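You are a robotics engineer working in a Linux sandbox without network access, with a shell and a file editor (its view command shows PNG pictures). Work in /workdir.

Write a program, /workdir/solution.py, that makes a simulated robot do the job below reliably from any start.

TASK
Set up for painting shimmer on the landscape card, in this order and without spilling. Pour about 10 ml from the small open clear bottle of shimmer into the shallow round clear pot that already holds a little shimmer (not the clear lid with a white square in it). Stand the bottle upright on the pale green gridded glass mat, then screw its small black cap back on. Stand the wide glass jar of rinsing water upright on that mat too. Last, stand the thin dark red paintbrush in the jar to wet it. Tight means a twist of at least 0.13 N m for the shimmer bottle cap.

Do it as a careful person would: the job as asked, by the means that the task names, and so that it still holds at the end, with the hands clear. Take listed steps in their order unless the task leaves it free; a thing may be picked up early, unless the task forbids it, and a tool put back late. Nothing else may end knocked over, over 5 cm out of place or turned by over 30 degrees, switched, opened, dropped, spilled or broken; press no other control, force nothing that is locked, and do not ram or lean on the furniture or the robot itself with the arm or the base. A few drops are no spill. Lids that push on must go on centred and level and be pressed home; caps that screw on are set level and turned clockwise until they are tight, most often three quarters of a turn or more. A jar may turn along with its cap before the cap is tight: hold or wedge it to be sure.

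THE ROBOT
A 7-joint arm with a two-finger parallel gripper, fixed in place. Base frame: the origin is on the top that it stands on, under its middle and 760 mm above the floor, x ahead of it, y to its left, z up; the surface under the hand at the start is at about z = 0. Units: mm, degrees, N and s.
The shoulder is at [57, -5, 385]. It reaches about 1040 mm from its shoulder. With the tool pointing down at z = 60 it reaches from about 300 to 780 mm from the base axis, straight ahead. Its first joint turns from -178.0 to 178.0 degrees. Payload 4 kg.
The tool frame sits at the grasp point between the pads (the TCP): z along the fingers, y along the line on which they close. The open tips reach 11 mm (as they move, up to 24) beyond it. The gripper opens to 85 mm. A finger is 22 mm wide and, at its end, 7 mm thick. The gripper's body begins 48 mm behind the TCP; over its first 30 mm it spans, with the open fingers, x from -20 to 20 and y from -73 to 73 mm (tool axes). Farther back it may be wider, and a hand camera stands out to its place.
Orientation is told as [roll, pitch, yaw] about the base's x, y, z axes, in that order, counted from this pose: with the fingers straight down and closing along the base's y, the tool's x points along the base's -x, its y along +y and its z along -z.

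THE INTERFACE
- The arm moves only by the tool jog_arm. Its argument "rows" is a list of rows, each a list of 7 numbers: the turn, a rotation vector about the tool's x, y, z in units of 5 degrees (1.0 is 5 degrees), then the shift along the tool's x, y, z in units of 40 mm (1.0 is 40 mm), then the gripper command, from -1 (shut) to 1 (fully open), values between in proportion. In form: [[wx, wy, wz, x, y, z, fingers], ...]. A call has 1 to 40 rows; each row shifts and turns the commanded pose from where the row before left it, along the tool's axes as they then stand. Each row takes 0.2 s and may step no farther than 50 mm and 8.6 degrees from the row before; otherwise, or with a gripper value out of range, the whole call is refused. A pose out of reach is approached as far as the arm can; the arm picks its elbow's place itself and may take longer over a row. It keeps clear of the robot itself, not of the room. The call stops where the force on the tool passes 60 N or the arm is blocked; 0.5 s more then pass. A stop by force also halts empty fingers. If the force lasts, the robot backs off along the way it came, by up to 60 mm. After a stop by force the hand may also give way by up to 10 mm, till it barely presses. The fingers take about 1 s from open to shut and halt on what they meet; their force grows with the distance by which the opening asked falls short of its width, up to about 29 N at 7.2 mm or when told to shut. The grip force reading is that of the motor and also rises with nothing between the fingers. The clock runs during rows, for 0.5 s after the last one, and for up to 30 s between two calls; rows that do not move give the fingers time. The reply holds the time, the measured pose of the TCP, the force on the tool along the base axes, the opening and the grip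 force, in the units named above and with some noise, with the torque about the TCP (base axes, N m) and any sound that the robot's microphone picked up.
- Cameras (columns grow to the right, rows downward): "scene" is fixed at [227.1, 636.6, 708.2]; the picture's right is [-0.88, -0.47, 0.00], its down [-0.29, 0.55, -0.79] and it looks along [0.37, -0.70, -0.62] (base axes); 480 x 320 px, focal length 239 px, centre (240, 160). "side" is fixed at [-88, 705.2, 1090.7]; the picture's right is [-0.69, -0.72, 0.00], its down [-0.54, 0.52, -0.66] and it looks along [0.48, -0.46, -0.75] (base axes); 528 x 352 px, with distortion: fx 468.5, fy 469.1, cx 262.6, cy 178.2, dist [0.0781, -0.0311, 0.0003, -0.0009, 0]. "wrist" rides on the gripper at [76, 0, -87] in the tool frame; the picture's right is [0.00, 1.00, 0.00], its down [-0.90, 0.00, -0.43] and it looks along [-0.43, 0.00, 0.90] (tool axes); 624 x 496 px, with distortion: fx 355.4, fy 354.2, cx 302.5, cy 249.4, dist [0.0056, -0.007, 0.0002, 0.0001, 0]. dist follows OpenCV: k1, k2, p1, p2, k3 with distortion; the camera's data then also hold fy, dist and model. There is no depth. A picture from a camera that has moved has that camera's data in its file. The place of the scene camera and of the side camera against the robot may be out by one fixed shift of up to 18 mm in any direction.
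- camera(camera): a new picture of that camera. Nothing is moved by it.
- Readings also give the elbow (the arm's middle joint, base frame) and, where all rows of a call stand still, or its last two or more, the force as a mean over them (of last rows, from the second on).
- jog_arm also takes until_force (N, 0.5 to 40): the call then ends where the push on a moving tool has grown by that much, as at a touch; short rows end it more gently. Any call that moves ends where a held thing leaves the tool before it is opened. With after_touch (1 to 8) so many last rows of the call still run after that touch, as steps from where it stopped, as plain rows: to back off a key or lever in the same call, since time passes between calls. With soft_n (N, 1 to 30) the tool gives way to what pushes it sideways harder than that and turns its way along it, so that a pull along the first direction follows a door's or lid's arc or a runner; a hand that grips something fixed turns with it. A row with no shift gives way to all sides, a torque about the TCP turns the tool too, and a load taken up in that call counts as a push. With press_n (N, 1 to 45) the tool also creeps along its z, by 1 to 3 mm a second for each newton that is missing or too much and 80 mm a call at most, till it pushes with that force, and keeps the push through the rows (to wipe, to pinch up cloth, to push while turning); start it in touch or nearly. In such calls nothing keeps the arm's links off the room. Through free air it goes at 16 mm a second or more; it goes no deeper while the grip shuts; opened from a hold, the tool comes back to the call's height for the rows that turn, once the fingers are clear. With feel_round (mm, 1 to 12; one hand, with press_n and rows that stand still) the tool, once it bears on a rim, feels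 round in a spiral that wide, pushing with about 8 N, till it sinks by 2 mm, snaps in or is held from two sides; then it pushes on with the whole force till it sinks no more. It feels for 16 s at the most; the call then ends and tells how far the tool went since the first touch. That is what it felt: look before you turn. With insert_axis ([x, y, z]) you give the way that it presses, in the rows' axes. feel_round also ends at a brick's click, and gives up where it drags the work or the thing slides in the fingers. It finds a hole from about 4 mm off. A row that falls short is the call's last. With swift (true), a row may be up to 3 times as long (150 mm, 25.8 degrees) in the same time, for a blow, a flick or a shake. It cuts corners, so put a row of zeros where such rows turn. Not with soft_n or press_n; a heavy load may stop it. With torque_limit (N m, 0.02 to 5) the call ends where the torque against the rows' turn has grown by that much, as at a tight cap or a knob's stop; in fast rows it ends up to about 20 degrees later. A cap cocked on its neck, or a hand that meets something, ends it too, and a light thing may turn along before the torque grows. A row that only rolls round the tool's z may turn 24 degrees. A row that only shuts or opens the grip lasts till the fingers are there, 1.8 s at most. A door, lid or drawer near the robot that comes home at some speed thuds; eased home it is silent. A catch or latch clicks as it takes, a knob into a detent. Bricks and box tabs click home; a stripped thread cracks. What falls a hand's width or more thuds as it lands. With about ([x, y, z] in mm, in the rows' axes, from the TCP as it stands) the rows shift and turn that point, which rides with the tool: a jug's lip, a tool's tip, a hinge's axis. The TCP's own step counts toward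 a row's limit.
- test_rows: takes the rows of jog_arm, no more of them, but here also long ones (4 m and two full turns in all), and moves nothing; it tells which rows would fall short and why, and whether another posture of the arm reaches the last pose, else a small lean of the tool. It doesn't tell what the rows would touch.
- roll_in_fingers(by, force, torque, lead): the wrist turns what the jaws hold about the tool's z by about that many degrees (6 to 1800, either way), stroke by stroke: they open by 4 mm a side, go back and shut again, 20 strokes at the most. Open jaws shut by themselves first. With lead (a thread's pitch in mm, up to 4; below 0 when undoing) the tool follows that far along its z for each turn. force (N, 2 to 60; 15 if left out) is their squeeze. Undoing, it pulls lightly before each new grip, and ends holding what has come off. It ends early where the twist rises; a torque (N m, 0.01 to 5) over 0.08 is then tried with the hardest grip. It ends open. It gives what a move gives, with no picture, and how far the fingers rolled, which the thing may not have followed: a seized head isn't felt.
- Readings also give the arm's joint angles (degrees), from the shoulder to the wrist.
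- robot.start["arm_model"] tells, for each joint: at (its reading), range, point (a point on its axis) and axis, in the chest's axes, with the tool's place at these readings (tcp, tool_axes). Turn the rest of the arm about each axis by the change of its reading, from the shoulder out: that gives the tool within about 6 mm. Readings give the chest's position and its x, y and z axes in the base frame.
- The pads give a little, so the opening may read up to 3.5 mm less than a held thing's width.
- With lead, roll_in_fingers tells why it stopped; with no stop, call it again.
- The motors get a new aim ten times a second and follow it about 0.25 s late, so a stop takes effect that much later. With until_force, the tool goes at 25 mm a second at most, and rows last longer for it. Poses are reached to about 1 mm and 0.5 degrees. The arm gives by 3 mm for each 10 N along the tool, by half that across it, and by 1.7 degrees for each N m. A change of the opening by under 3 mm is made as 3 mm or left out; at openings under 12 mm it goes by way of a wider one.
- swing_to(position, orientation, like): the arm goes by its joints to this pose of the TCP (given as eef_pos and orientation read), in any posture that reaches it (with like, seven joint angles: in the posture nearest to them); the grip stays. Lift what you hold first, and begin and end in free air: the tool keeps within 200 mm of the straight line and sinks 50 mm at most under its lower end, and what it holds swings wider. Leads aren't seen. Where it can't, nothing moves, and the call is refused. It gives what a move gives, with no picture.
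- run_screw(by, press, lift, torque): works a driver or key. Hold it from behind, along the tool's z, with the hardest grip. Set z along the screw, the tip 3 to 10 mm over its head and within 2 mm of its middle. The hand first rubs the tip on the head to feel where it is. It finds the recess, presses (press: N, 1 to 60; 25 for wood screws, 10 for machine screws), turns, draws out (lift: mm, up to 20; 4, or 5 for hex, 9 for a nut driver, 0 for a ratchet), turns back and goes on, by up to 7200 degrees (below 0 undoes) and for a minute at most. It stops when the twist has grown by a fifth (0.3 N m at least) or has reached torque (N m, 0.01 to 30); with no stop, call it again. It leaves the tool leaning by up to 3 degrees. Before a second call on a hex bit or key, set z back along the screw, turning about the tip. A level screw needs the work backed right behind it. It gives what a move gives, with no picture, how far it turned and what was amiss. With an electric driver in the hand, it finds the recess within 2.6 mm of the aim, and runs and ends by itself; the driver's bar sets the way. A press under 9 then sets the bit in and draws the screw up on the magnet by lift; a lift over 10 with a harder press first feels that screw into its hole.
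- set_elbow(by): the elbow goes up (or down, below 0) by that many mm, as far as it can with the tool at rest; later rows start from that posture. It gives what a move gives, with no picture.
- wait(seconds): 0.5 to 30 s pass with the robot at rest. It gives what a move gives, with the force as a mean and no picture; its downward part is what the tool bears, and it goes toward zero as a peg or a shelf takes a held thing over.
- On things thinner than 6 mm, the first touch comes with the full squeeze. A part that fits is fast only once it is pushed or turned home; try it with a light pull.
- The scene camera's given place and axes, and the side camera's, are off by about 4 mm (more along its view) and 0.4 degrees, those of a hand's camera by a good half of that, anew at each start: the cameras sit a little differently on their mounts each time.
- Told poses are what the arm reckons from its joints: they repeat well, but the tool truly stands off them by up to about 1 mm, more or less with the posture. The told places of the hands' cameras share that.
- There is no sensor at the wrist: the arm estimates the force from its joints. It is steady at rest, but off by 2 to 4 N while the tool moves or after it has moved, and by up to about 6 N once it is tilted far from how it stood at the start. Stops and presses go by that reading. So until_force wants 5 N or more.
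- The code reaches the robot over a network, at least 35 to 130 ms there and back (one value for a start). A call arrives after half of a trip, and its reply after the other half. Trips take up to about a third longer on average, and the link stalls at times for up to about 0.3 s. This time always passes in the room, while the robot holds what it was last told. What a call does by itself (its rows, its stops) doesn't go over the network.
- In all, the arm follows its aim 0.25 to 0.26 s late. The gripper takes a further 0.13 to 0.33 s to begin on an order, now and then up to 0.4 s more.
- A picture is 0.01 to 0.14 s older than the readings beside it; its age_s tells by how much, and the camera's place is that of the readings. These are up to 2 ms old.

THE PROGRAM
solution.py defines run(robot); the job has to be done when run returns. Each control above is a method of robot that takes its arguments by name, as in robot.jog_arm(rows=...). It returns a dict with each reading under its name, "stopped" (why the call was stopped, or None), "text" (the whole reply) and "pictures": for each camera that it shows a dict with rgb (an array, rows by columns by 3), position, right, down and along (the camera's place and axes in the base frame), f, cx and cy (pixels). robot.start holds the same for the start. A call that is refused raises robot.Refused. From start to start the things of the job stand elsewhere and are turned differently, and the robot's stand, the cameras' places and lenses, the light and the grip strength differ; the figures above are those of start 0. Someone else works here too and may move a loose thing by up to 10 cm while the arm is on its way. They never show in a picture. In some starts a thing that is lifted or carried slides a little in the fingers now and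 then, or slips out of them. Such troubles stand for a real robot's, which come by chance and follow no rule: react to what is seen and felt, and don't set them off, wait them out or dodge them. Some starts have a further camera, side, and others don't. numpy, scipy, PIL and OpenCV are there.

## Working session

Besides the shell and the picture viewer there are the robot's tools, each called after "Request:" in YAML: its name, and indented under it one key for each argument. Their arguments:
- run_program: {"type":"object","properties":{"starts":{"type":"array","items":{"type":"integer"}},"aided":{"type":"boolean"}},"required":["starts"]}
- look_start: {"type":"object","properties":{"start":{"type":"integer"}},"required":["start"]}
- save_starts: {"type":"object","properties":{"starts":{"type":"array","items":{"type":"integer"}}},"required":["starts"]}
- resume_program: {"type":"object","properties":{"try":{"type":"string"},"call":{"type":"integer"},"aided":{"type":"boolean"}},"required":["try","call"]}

Start 0 reads:
time: 0.0
eef_pos: [543.2, 16.6, 350.4]
orientation: [0.0, 0.0, 0.0]
wrist_force: [0.0, 0.0, 0.0]
moment: [0.0, 0.0, 0.0]
finger_gap: 85.1
grip_force: 0.0
joint angles: [-28.3, 35.8, -52.7, 81.4, 28.5, 76.7, 154.4]
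elbow: [269.0, -121.0, 729.2]
chest position: [-0.1, 0.1, 384.7]
chest axes: [[1.0, 0.0004, 0.0], [-0.0004, 1.0, 0.0], [0.0, 0.0, 1.0]]
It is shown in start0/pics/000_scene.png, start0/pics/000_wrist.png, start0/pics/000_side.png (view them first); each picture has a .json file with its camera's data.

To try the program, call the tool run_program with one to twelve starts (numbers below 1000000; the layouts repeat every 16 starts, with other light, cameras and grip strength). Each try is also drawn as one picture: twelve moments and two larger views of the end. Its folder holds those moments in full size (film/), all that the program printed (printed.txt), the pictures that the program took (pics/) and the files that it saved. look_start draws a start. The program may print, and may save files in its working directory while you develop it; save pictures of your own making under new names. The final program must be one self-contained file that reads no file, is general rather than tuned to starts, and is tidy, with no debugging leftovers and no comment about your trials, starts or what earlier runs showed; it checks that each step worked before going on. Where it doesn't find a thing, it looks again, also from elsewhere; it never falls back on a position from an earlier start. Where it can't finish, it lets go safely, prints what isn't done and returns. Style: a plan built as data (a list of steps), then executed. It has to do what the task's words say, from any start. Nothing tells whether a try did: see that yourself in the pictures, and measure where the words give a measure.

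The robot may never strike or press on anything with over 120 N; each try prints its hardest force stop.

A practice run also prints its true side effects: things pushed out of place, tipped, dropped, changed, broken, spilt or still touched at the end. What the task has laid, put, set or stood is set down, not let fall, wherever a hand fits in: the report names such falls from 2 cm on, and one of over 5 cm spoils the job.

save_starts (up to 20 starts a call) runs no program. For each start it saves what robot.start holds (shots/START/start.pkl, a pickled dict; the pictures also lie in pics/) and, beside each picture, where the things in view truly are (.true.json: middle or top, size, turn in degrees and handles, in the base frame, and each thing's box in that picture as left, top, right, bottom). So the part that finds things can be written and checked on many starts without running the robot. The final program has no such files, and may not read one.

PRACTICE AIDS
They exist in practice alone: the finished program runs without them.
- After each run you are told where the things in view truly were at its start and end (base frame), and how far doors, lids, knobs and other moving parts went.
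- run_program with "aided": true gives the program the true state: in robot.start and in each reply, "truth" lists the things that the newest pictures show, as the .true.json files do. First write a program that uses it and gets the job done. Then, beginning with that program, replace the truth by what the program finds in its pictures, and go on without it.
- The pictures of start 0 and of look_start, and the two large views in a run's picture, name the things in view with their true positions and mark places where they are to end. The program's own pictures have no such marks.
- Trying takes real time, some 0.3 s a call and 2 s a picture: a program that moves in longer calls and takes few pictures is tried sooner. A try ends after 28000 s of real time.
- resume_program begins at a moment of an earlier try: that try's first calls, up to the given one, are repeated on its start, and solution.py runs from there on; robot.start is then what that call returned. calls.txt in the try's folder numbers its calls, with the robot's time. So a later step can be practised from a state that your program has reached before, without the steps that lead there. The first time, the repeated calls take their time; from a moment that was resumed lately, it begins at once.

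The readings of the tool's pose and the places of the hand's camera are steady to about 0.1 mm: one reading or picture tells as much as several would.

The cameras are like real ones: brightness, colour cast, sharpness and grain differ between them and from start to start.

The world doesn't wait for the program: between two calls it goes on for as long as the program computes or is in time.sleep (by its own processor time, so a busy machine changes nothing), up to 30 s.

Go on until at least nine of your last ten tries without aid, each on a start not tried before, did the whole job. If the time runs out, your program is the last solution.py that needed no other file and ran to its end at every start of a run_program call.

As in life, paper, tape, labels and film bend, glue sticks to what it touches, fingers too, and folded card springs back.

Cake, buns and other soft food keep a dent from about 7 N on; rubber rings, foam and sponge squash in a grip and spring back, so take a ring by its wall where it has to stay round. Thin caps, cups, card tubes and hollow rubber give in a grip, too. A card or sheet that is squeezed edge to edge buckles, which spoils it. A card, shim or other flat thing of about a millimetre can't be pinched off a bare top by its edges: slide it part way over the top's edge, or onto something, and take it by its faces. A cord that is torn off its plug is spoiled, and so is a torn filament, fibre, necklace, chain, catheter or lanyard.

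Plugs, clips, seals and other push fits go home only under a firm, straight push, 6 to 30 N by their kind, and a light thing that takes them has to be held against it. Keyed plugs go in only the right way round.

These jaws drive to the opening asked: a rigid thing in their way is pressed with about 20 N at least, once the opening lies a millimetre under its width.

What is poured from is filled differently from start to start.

```bash
cd /workdir; ls -laR . | head -50; cat start0/pics/*.json; nproc; free -g; python3 --version; pip list 2>/dev/null
```

```text
.:
total 16
drwxr-xr-x  4 agent agent 4096 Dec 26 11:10 .
drwxr-xr-x 22 root  root  4096 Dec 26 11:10 ..
drwxr-xr-x  2 agent agent 4096 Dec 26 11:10 pics
drwxr-xr-x  3 agent agent 4096 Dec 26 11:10 start0

./pics:
total 8
drwxr-xr-x 2 agent agent 4096 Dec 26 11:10 .
drwxr-xr-x 4 agent agent 4096 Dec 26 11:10 ..

./start0:
total 12
drwxr-xr-x 3 agent agent 4096 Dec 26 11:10 .
drwxr-xr-x 4 agent agent 4096 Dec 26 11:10 ..
drwxr-xr-x 2 agent agent 4096 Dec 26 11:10 pics

./start0/pics:
total 844
drwxr-xr-x 2 agent agent   4096 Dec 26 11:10 .
drwxr-xr-x 3 agent agent   4096 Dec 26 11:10 ..
-rw-r--r-- 1 agent agent    196 Jan  1  1970 000_scene.json
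-rw-r--r-- 1 agent agent 216927 Jan  1  1970 000_scene.png
-rw-r--r-- 1 agent agent    274 Jan  1  1970 000_side.json
-rw-r--r-- 1 agent agent 248397 Jan  1  1970 000_side.png
-rw-r--r-- 1 agent agent    270 Jan  1  1970 000_wrist.json
-rw-r--r-- 1 agent agent 374585 Jan  1  1970 000_wrist.png
{"position": [227.1, 636.6, 708.2], "right": [-0.8848, -0.4659, 0.0], "down": [-0.2873, 0.5455, -0.7874], "along": [0.3669, -0.6967, -0.6165], "f": 239.2, "cx": 240.0, "cy": 160.0, "age_s": 0.039}{"position": [-88.0, 705.2, 1090.7], "right": [-0.6934, -0.7205, 0.0], "down": [-0.5394, 0.5191, -0.663], "along": [0.4777, -0.4598, -0.7486], "f": 468.5, "cx": 262.6, "cy": 178.2, "fy": 469.1, "dist": [0.0781, -0.0311, 0.0003, -0.0009, 0], "model": "radial", "age_s": 0.05}{"position": [466.6, 16.3, 436.5], "right": [0.0004, 1.0, -0.0001], "down": [0.9031, -0.0003, 0.4296], "along": [0.4296, -0.0003, -0.9031], "f": 355.4, "cx": 302.5, "cy": 249.4, "fy": 354.2, "dist": [0.0056, -0.007, 0.0002, 0.0001, 0], "model": "radial", "age_s": 0.048}2
               total        used        free      shared  buff/cache   available
Mem:               3           0           3           0           0           3
Swap:              0           0           0
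Python 3.13.15
```

View /workdir/start0/pics/000_scene.png

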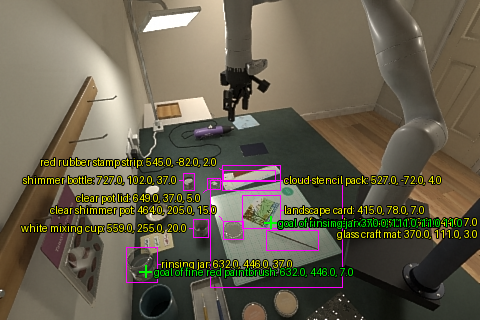

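View /workdir/start0/pics/000_wrist.png

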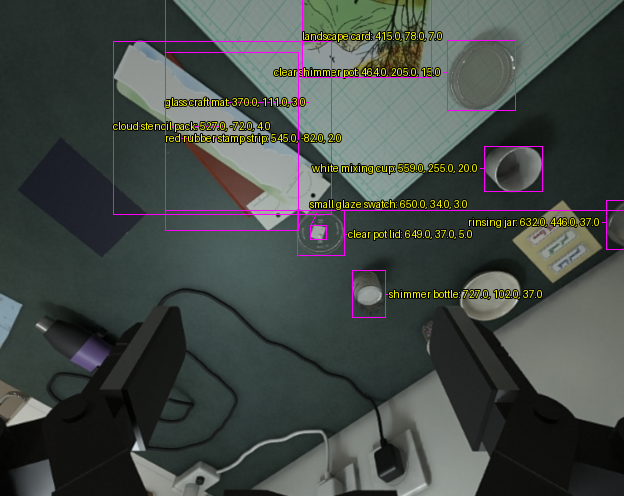

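View /workdir/start0/pics/000_side.png

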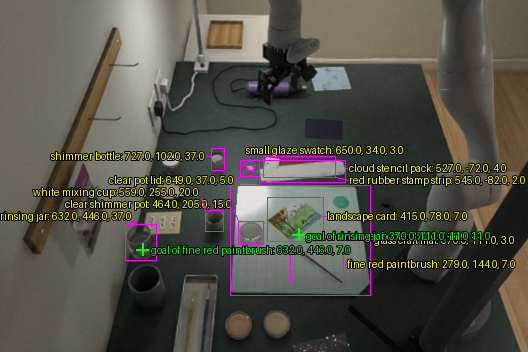

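Request:
save_starts:
  starts: [0,1,2,3,4,5,6,7,8,9,10,11,12,13,14,15]

```text
shots/0: start.pkl, pics/000_scene.true.json, pics/000_wrist.true.json, pics/000_side.true.json
shots/1: start.pkl, pics/000_scene.true.json, pics/000_wrist.true.json, pics/000_side.true.json
shots/2: start.pkl, pics/000_scene.true.json, pics/000_wrist.true.json, pics/000_side.true.json
shots/3: start.pkl, pics/000_scene.true.json, pics/000_wrist.true.json, pics/000_side.true.json
shots/4: start.pkl, pics/000_scene.true.json, pics/000_wrist.true.json, pics/000_side.true.json
shots/5: start.pkl, pics/000_scene.true.json, pics/000_wrist.true.json, pics/000_side.true.json
shots/6: start.pkl, pics/000_scene.true.json, pics/000_wrist.true.json, pics/000_side.true.json
shots/7: start.pkl, pics/000_scene.true.json, pics/000_wrist.true.json, pics/000_side.true.json
shots/8: start.pkl, pics/000_scene.true.json, pics/000_wrist.true.json, pics/000_side.true.json
shots/9: start.pkl, pics/000_scene.true.json, pics/000_wrist.true.json, pics/000_side.true.json
shots/10: start.pkl, pics/000_scene.true.json, pics/000_wrist.true.json, pics/000_side.true.json
shots/11: start.pkl, pics/000_scene.true.json, pics/000_wrist.true.json, pics/000_side.true.json
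shots/12: start.pkl, pics/000_scene.true.json, pics/000_wrist.true.json, pics/000_side.true.json
shots/13: start.pkl, pics/000_scene.true.json, pics/000_wrist.true.json, pics/000_side.true.json
shots/14: start.pkl, pics/000_scene.true.json, pics/000_wrist.true.json, pics/000_side.true.json
shots/15: start.pkl, pics/000_scene.true.json, pics/000_wrist.true.json, pics/000_side.true.json
```

```bash
cd /workdir; python3 -c "
import numpy, scipy, PIL, cv2
print(numpy.__version__, scipy.__version__, PIL.__version__, cv2.__version__)"; python3 -c "help('modules')" 2>/dev/null | tail -80; which gcc g++ cc
```

```text
2.3.5 1.16.1 12.3.0 4.12.0
__future__          _string             fileinput           resource
__hello__           _strptime           fnmatch             rlcompleter
__phello__          _struct             fractions           robot_link
_abc                _suggestions        fsspec              runpy
_aix_support        _symtable           ftplib              sched
_android_support    _sysconfig          functools           scipy
_apple_support      _sysconfigdata__linux_x86_64-linux-gnu gc                  secrets
_ast                _testbuffer         genericpath         select
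_asyncio            _testcapi           getopt              selectors
_bisect             _testclinic         getpass             shelve
_blake2             _testclinic_limited gettext             shlex
_bz2                _testexternalinspection glfw                shutil
_codecs             _testimportmultiple glob                signal
_codecs_cn          _testinternalcapi   graphlib            site
_codecs_hk          _testlimitedcapi    grp                 smtplib
_codecs_iso2022     _testmultiphase     gzip                socket
_codecs_jp          _testsinglephase    hashlib             socketserver
_codecs_kr          _thread             heapq               sqlite3
_codecs_tw          _threading_local    hmac                sre_compile
_collections        _tokenize           html                sre_constants
_collections_abc    _tracemalloc        http                sre_parse
_colorize           _typing             idlelib             ssl
_compat_pickle      _uuid               imaplib             stat
_compression        _warnings           importlib           statistics
_contextvars        _weakref            importlib_resources string
_csv                _weakrefset         inspect             stringprep
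_ctypes             _xxtestfuzz         io                  struct
_ctypes_test        _zoneinfo           ipaddress           subprocess
_curses             abc                 itertools           symtable
_curses_panel       absl                json                sys
_datetime           antigravity         keyword             sysconfig
_dbm                argparse            linecache           syslog
_decimal            array               locale              tabnanny
_elementtree        ast                 logging             tarfile
_functools          asyncio             lzma                tempfile
_gdbm               atexit              mailbox             termios
_hashlib            base64              marshal             test
_heapq              bdb                 math                textwrap
_imp                binascii            mimetypes           this
_interpchannels     bisect              mmap                threading
_interpqueues       builtins            modulefinder        time
_interpreters       bz2                 mujoco              timeit
_io                 cProfile            multiprocessing     tkinter
_ios_support        calendar            netrc               token
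_json               cmath               ntpath              tokenize
_locale             cmd                 nturl2path          tomllib
_lsprof             code                numbers             trace
_lzma               codecs              numpy               traceback
_markupbase         codeop              opcode              tracemalloc
_md5                collections         operator            tty
_multibytecodec     colorsys            optparse            turtle
_multiprocessing    compileall          os                  turtledemo
_opcode             concurrent          pathlib             types
_opcode_metadata    configparser        pdb                 typing
_operator           contextlib          pickle              typing_extensions
_osx_support        contextvars         pickletools         unicodedata
_pickle             copy                pkgutil             unittest
_posixshmem         copyreg             platform            urllib
_posixsubprocess    csv                 plistlib            uuid
_py_abc             ctypes              poplib              venv
_pydatetime         curses              posix               warnings
_pydecimal          cv2                 posixpath           wave
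_pyio               dataclasses         pprint              weakref
_pylong             datetime            profile             webbrowser
_pyrepl             dbm                 pstats              wsgiref
_queue              decimal             pty                 xml
_random             difflib             pwd                 xmlrpc
_sha1               dis                 py_compile          xxlimited
_sha2               doctest             pyclbr              xxlimited_35
_sha3               email               pydoc               xxsubtype
_signal             encodings           pydoc_data          zipapp
_sitebuiltins       ensurepip           pyexpat             zipfile
_socket             enum                queue               zipimport
_sqlite3            errno               quopri              zipp
_sre                etils               random              zlib
_ssl                faulthandler        re                  zoneinfo

Enter any module name to get more help.  Or, type "modules spam" to search
for modules whose name or summary contain the string "spam".
which: no gcc in (/usr/local/sbin:/usr/local/bin:/usr/sbin:/usr/bin:/sbin:/bin)
which: no g++ in (/usr/local/sbin:/usr/local/bin:/usr/sbin:/usr/bin:/sbin:/bin)
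which: no cc in (/usr/local/sbin:/usr/local/bin:/usr/sbin:/usr/bin:/sbin:/bin)
```

```bash
cd /workdir; ls shots/0 shots/0/pics; cat shots/0/pics/000_side.true.json; echo; python3 -c "
import pickle
d=pickle.load(open('shots/0/start.pkl','rb'))
for k,v in d.items():
    if k=='pictures':
        for c,p in v.items():
            print(c,{a:(b if a!='rgb' else b.shape) for a,b in p.items()})
    else: print(k,':',v)
"
```

```text
shots/0:
pics
start.pkl

shots/0/pics:
000_scene.json
000_scene.png
000_scene.true.json
000_side.json
000_side.png
000_side.true.json
000_wrist.json
000_wrist.png
000_wrist.true.json
{"time_s": 0.0, "things": [{"name": "shimmer bottle", "centre": [727.0, 102.0, 37.0], "size": [37.0, 37.0, 74.0], "yaw": 4.0, "tilt": 0, "foot_top_z": [0.0, 74.0], "box": [211, 148, 224, 170]}, {"name": "clear shimmer pot", "centre": [464.0, 205.0, 15.0], "size": [66.0, 66.0, 19.0], "yaw": 30.0, "tilt": 0, "foot_top_z": [5.0, 24.0], "box": [238, 221, 263, 244]}, {"name": "glass craft mat", "centre": [370.0, 111.0, 3.0], "size": [356.0, 356.0, 5.0], "yaw": -45.0, "tilt": 0, "foot_top_z": [0.0, 5.0], "box": [230, 185, 370, 295]}, {"name": "rinsing jar", "centre": [632.0, 446.0, 37.0], "size": [70.0, 70.0, 74.0], "yaw": -133.0, "tilt": 0, "foot_top_z": [0.0, 74.0], "box": [125, 224, 156, 260]}, {"name": "fine red paintbrush", "centre": [279.0, 144.0, 7.0], "size": [178.0, 5.0, 5.0], "yaw": 4.0, "tilt": 0, "foot_top_z": [4.0, 11.0], "box": [290, 243, 343, 283]}, {"name": "cloud stencil pack", "centre": [527.0, -72.0, 4.0], "size": [62.0, 262.0, 2.0], "yaw": -36.0, "tilt": 0, "foot_top_z": [2.0, 6.0], "box": [259, 160, 345, 182]}, {"name": "clear pot lid", "centre": [649.0, 37.0, 5.0], "size": [62.0, 61.0, 10.0], "yaw": -179.0, "tilt": 180, "foot_top_z": [0.0, 10.0], "box":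 [240, 160, 259, 176]}, {"name": "small glaze swatch", "centre": [650.0, 34.0, 3.0], "size": [18.0, 16.0, 2.0], "yaw": -16.0, "tilt": 0, "foot_top_z": [2.0, 4.0], "box": [246, 165, 254, 170]}, {"name": "red rubber stamp strip", "centre": [545.0, -82.0, 2.0], "size": [58.0, 225.0, 3.0], "yaw": -54.0, "tilt": 0, "foot_top_z": [0.0, 3.0], "box": [263, 156, 335, 177]}, {"name": "landscape card", "centre": [415.0, 78.0, 7.0], "size": [128.0, 98.0, 3.0], "yaw": -91.0, "tilt": 0, "foot_top_z": [5.0, 8.0], "box": [267, 197, 323, 241]}, {"name": "white mixing cup", "centre": [559.0, 255.0, 20.0], "size": [50.0, 49.0, 40.0], "yaw": -45.0, "tilt": 0, "foot_top_z": [0.0, 40.0], "box": [205, 210, 223, 231]}]}
stopped : None
text : time: 0.0
eef_pos: [543.2, 16.6, 350.4]
orientation: [0.0, 0.0, 0.0]
wrist_force: [0.0, 0.0, 0.0]
moment: [0.0, 0.0, 0.0]
finger_gap: 85.1
grip_force: 0.0
joint angles: [-28.3, 35.8, -52.7, 81.4, 28.5, 76.7, 154.4]
elbow: [269.0, -121.0, 729.2]
chest position: [-0.1, 0.1, 384.7]
chest axes: [[1.0, 0.0004, 0.0], [-0.0004, 1.0, 0.0], [0.0, 0.0, 1.0]]
time : 0.0
eef_pos : [543.2, 16.6, 350.4]
orientation : [0.0, 0.0, 0.0]
wrist_force : [0.0, 0.0, 0.0]
moment : [0.0, 0.0, 0.0]
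finger_gap : 85.1
grip_force : 0.0
joint angles : [-28.3, 35.8, -52.7, 81.4, 28.5, 76.7, 154.4]
elbow : [269.0, -121.0, 729.2]
chest position : [-0.1, 0.1, 384.7]
chest axes : [[1.0, 0.0004, 0.0], [-0.0004, 1.0, 0.0], [0.0, 0.0, 1.0]]
scene {'position': array([227.1, 636.6, 708.2]), 'right': array([-0.8848, -0.4659,  0.    ]), 'down': array([-0.2873,  0.5455, -0.7874]), 'along': array([ 0.3669, -0.6967, -0.6165]), 'f': 239.2, 'cx': 240.0, 'cy': 160.0, 'age_s': 0.039, 'rgb': (320, 480, 3)}
wrist {'position': array([466.6,  16.3, 436.5]), 'right': array([ 4.e-04,  1.e+00, -1.e-04]), 'down': array([ 9.031e-01, -3.000e-04,  4.296e-01]), 'along': array([ 4.296e-01, -3.000e-04, -9.031e-01]), 'f': 355.4, 'cx': 302.5, 'cy': 249.4, 'fy': 354.2, 'dist': array([ 0.0056, -0.007 ,  0.0002,  0.0001,  0.    ]), 'model': 'radial', 'age_s': 0.048, 'rgb': (496, 624, 3)}
side {'position': array([ -88. ,  705.2, 1090.7]), 'right': array([-0.6934, -0.7205,  0.    ]), 'down': array([-0.5394,  0.5191, -0.663 ]), 'along': array([ 0.4777, -0.4598, -0.7486]), 'f': 468.5, 'cx': 262.6, 'cy': 178.2, 'fy': 469.1, 'dist': array([ 0.0781, -0.0311,  0.0003, -0.0009,  0.    ]), 'model': 'radial', 'age_s': 0.05, 'rgb': (352, 528, 3)}
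arm_model : {'at': [-28.27, 35.77, -52.67, 81.43, 28.52, 76.75, 154.37], 'range': [[-175.0, 175.0], [-126.0, 126.0], [-175.0, 175.0], [2.0, 145.0], [-175.0, 175.0], [-117.0, 117.0], [-175.0, 175.0]], 'point': [[60.0, 0.0, -128.3], [57.5, -4.7, 0.0], [162.7, -68.6, 170.7], [269.2, -121.5, 344.4], [450.4, -28.4, 299.5], [543.3, 16.3, 275.2], [543.2, 16.4, 107.8]], 'axis': [[0.0, 0.0, 1.0], [0.4737, 0.8807, 0.0], [-0.5148, 0.2769, -0.8114], [-0.281, 0.8396, 0.4648], [-0.8777, -0.4208, 0.2295], [-0.4323, 0.9017, 0.0001], [0.0002, 0.0, 1.0]], 'slides': [False, False, False, False, False, False, False], 'tcp': [543.1, 16.4, -34.3], 'tool_axes': [[-1.0, 0.0003, 0.0002], [0.0003, 1.0, 0.0], [-0.0002, 0.0, -1.0]]}
```

```bash
cd /workdir; python3 -c "
import json,glob,pickle
for s in range(16):
    T={}
    for f in glob.glob(f'shots/{s}/pics/*.true.json'):
        for t in json.load(open(f))['things']:
            T.setdefault(t['name'],dict(t,cams=[]))['cams'].append(f.split('_')[-1][:2])
    d=pickle.load(open(f'shots/{s}/start.pkl','rb'))
    print('---',s,d['eef_pos'],d['orientation'],d['joint angles'],d['chest position'],list(d['pictures']))
    for n,t in sorted(T.items()): print('  ',n,t['centre'],t['size'],t['yaw'],t['tilt'],t['foot_top_z'],t['cams'], {k:v for k,v in t.items() if k not in ('name','centre','size','yaw','tilt','foot_top_z','cams','box')})
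"
```

```text
--- 0 [543.2, 16.6, 350.4] [0.0, 0.0, 0.0] [-28.3, 35.8, -52.7, 81.4, 28.5, 76.7, 154.4] [-0.1, 0.1, 384.7] ['scene', 'wrist', 'side']
   clear pot lid [649.0, 37.0, 5.0] [62.0, 61.0, 10.0] -179.0 180 [0.0, 10.0] ['wr', 'si', 'sc'] {}
   clear shimmer pot [464.0, 205.0, 15.0] [66.0, 66.0, 19.0] 30.0 0 [5.0, 24.0] ['wr', 'si', 'sc'] {}
   cloud stencil pack [527.0, -72.0, 4.0] [62.0, 262.0, 2.0] -36.0 0 [2.0, 6.0] ['wr', 'si', 'sc'] {}
   fine red paintbrush [279.0, 144.0, 7.0] [178.0, 5.0, 5.0] 4.0 0 [4.0, 11.0] ['wr', 'si', 'sc'] {}
   glass craft mat [370.0, 111.0, 3.0] [356.0, 356.0, 5.0] -45.0 0 [0.0, 5.0] ['wr', 'si', 'sc'] {}
   landscape card [415.0, 78.0, 7.0] [128.0, 98.0, 3.0] -91.0 0 [5.0, 8.0] ['wr', 'si', 'sc'] {}
   red rubber stamp strip [545.0, -82.0, 2.0] [58.0, 225.0, 3.0] -54.0 0 [0.0, 3.0] ['wr', 'si', 'sc'] {}
   rinsing jar [632.0, 446.0, 37.0] [70.0, 70.0, 74.0] -133.0 0 [0.0, 74.0] ['wr', 'si', 'sc'] {}
   shimmer bottle [727.0, 102.0, 37.0] [37.0, 37.0, 74.0] 4.0 0 [0.0, 74.0] ['wr', 'si', 'sc'] {}
   small glaze swatch [650.0, 34.0, 3.0] [18.0, 16.0, 2.0] -16.0 0 [2.0, 4.0] ['wr', 'si', 'sc'] {}
   white mixing cup [559.0, 255.0, 20.0] [50.0, 49.0, 40.0] -45.0 0 [0.0, 40.0] ['wr', 'si', 'sc'] {}
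--- 1 [454.2, 119.6, 313.5] [0.0, 0.0, 0.0] [-18.0, 27.8, -50.4, 99.6, 23.6, 63.8, 140.2] [0.2, -0.1, 384.7] ['scene', 'wrist', 'side']
   clear shimmer pot [468.0, 452.0, 15.0] [66.0, 66.0, 19.0] 110.0 0 [5.0, 24.0] ['wr', 'si', 'sc'] {}
   cloud stencil pack [574.0, 372.0, 4.0] [62.0, 262.0, 2.0] 9.0 0 [2.0, 6.0] ['wr', 'si', 'sc'] {}
   fine red paintbrush [211.0, 419.0, 7.0] [178.0, 5.0, 5.0] 65.0 0 [4.0, 11.0] ['wr', 'si', 'sc'] {}
   glass craft mat [333.0, 390.0, 3.0] [356.0, 356.0, 5.0] 0.0 0 [0.0, 5.0] ['wr', 'si', 'sc'] {}
   landscape card [388.0, 398.0, 7.0] [128.0, 98.0, 3.0] -46.0 0 [5.0, 8.0] ['wr', 'si', 'sc'] {}
   red rubber stamp strip [594.0, 377.0, 2.0] [58.0, 225.0, 3.0] -9.0 0 [0.0, 3.0] ['wr', 'si', 'sc'] {}
   rinsing jar [285.0, 735.0, 37.0] [70.0, 70.0, 74.0] 109.0 0 [0.0, 74.0] ['wr', 'si', 'sc'] {}
   shimmer bottle [549.0, 626.0, 37.0] [37.0, 37.0, 74.0] -102.0 0 [0.0, 74.0] ['wr', 'si', 'sc'] {}
   shimmer bottle cap [450.0, 130.0, 7.0] [26.0, 26.0, 14.0] 0.0 0 [0.0, 14.0] ['wr', 'si', 'sc'] {}
--- 2 [518.4, 33.8, 310.0] [0.0, 0.0, 0.1] [-31.5, 38.9, -60.6, 90.6, 35.2, 71.6, 144.9] [0.0, 0.1, 384.8] ['scene', 'wrist', 'side']
   clear shimmer pot [299.0, 437.0, 15.0] [66.0, 66.0, 19.0] 49.0 0 [5.0, 24.0] ['wr', 'si', 'sc'] {}
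   cloud stencil pack [624.0, 272.0, 4.0] [62.0, 262.0, 2.0] 9.0 0 [2.0, 6.0] ['wr', 'si', 'sc'] {}
   fine red paintbrush [318.0, 165.0, 7.0] [178.0, 5.0, 5.0] 170.0 0 [4.0, 11.0] ['wr', 'si', 'sc'] {}
   glass craft mat [383.0, 290.0, 3.0] [356.0, 356.0, 5.0] 0.0 0 [0.0, 5.0] ['wr', 'si', 'sc'] {}
   landscape card [438.0, 298.0, 7.0] [128.0, 98.0, 3.0] -46.0 0 [5.0, 8.0] ['wr', 'si', 'sc'] {}
   red rubber stamp strip [644.0, 277.0, 2.0] [58.0, 225.0, 3.0] -9.0 0 [0.0, 3.0] ['wr', 'si', 'sc'] {}
   rinsing jar [307.0, 658.0, 37.0] [70.0, 70.0, 74.0] 72.0 0 [0.0, 74.0] ['wr', 'si', 'sc'] {}
   shimmer bottle [594.0, 583.0, 37.0] [37.0, 37.0, 74.0] 79.0 0 [0.0, 74.0] ['wr', 'si', 'sc'] {}
   shimmer bottle cap [500.0, 30.0, 7.0] [26.0, 26.0, 14.0] 0.0 0 [0.0, 14.0] ['wr', 'si', 'sc'] {}
--- 3 [155.9, 432.4, 389.7] [0.0, 0.0, 0.0] [74.7, 19.5, -3.6, 85.7, 1.3, 74.9, 101.5] [0.0, 0.0, 384.7] ['scene', 'wrist', 'side']
   blue paintbrush [130.0, 573.0, 9.0] [195.0, 10.0, 10.0] 0.0 1 [2.0, 15.0] ['wr', 'si', 'sc'] {}
   clear shimmer pot [508.0, 458.0, 15.0] [66.0, 66.0, 19.0] 103.0 0 [5.0, 24.0] ['wr', 'si', 'sc'] {}Traceback (most recent call last):
  File "<string>", line 10, in <module>
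    for n,t in sorted(T.items()): print('  ',n,t['centre'],t['size'],t['yaw'],t['tilt'],t['foot_top_z'],t['cams'], {k:v for k,v in t.items() if k not in ('name','centre','size','yaw','tilt','foot_top_z','cams','box')})
                                                           ~^^^^^^^^
KeyError: 'size'
```

```bash
cd /workdir; mkdir -p tmp; python3 -c "
import cv2,numpy as np
for c in ['side','scene','wrist']:
  for k in range(4):
    ims=[cv2.imread(f'shots/{s}/pics/000_{c}.png') for s in range(4*k,4*k+4)]
    z=1.8 if c!='wrist' else 1.4
    ims=[cv2.resize(i,None,fx=z,fy=z,interpolation=cv2.INTER_CUBIC) for i in ims]
    cv2.imwrite(f'tmp/{c}{k}.png',np.vstack([np.hstack(ims[:2]),np.hstack(ims[2:])]))
"
```

```text
(no output)
```

View /workdir/tmp/side0.png

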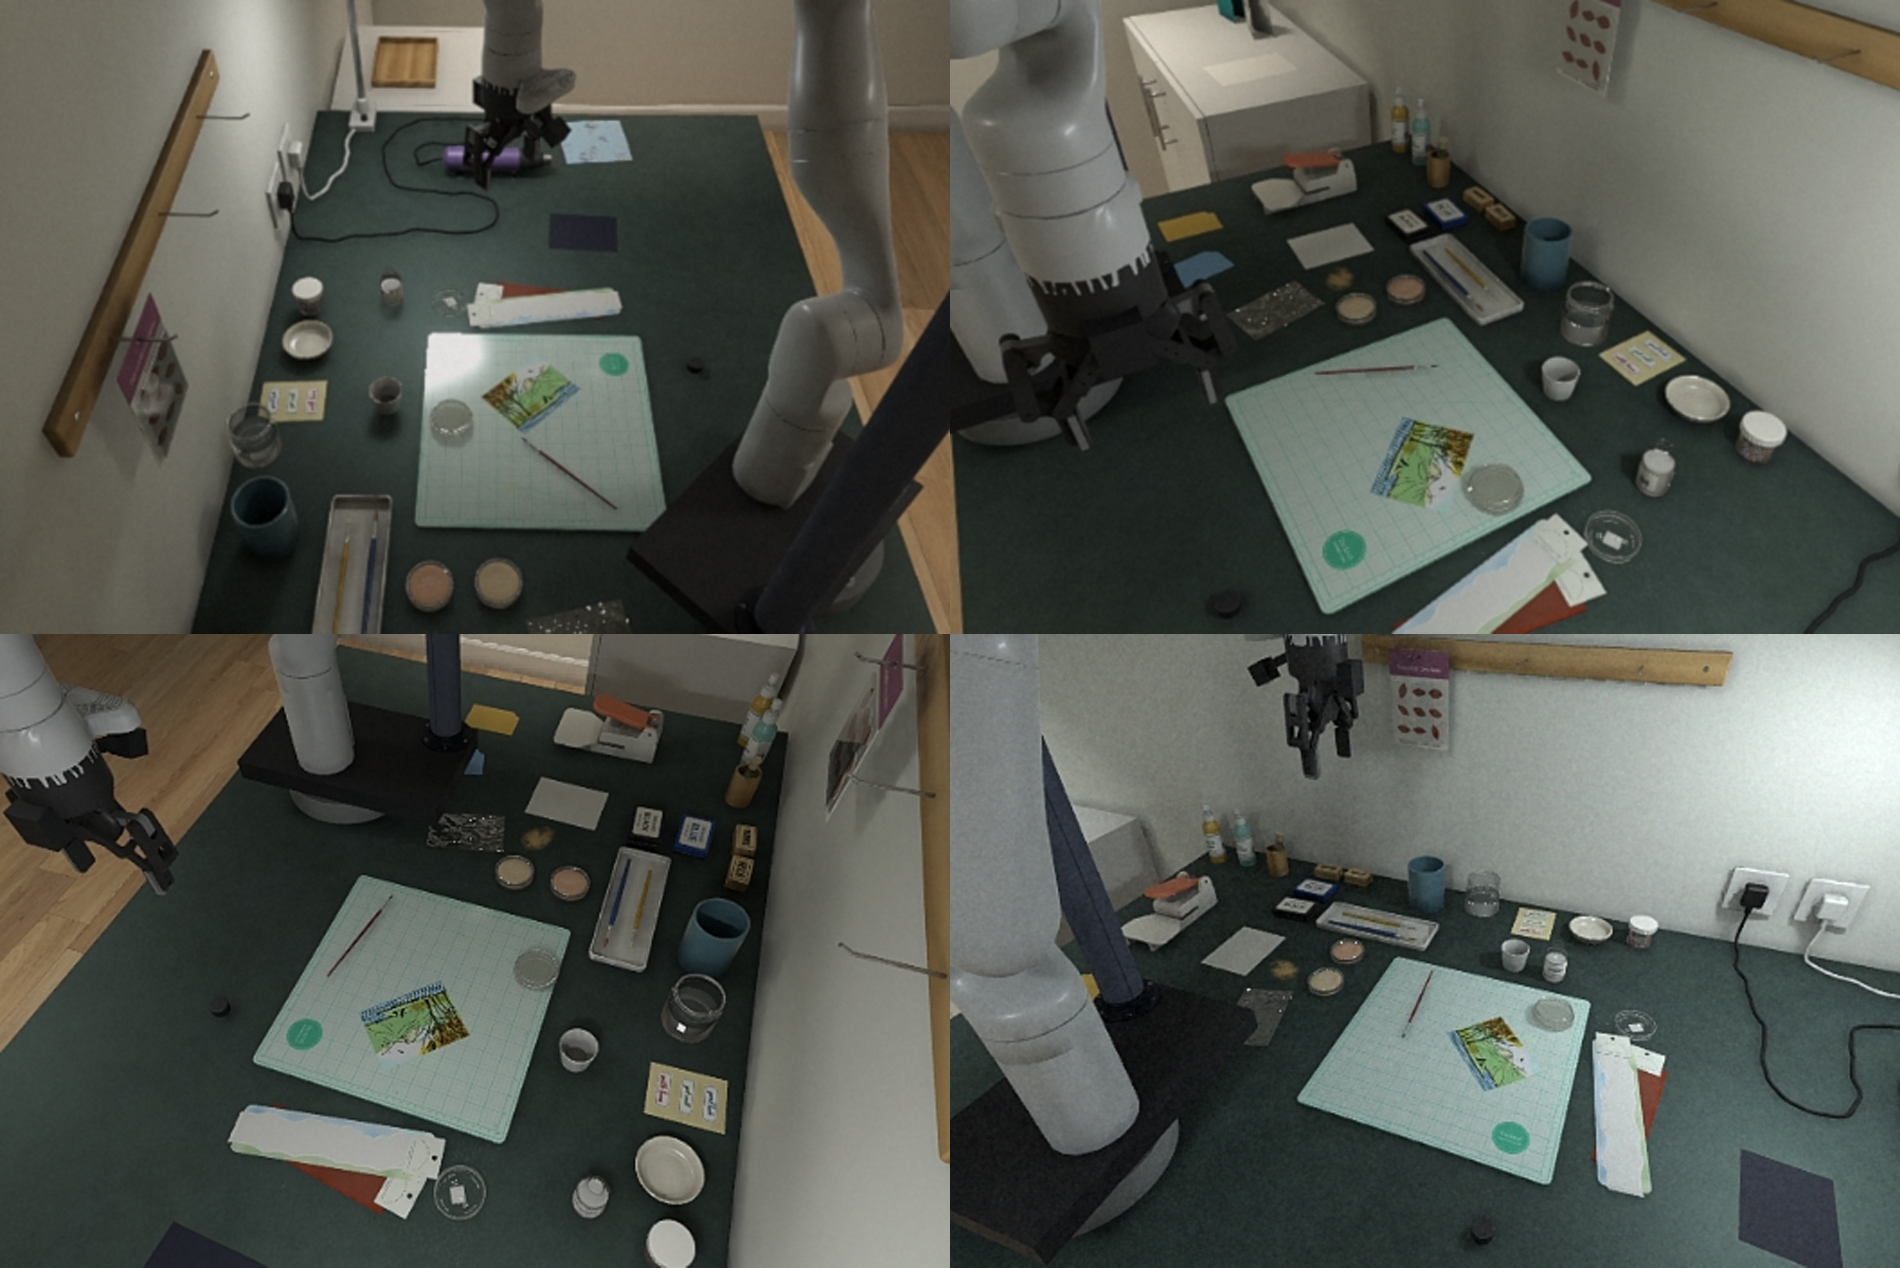

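```bash
cd /workdir; python3 -c "
import json,glob,pickle
for s in range(16):
    T={}
    for f in glob.glob(f'shots/{s}/pics/*.true.json'):
        for t in json.load(open(f))['things']:
            T.setdefault(t['name'],dict(t,cams=[]))
            if 'box' in t: T[t['name']]['cams'].append(f.split('_')[-1][:2])
    d=pickle.load(open(f'shots/{s}/start.pkl','rb'))
    print('---',s,d['eef_pos'],d['joint angles'],d['chest position'],[k for k in ('scene','side') if k in d], d['scene']['position'])
    for n,t in sorted(T.items()):
        if any(w in n for w in ('shimmer','jar','fine','mat','cup')) or 'size' not in t: print('  ',n,t.get('centre'),t.get('yaw'),t['cams'], {k:v for k,v in t.items() if k not in ('name','centre','size','yaw','tilt','foot_top_z','cams','box')})
"
```

```text
Traceback (most recent call last):
  File "<string>", line 10, in <module>
    print('---',s,d['eef_pos'],d['joint angles'],d['chest position'],[k for k in ('scene','side') if k in d], d['scene']['position'])
                                                                                                              ~^^^^^^^^^
KeyError: 'scene'
```

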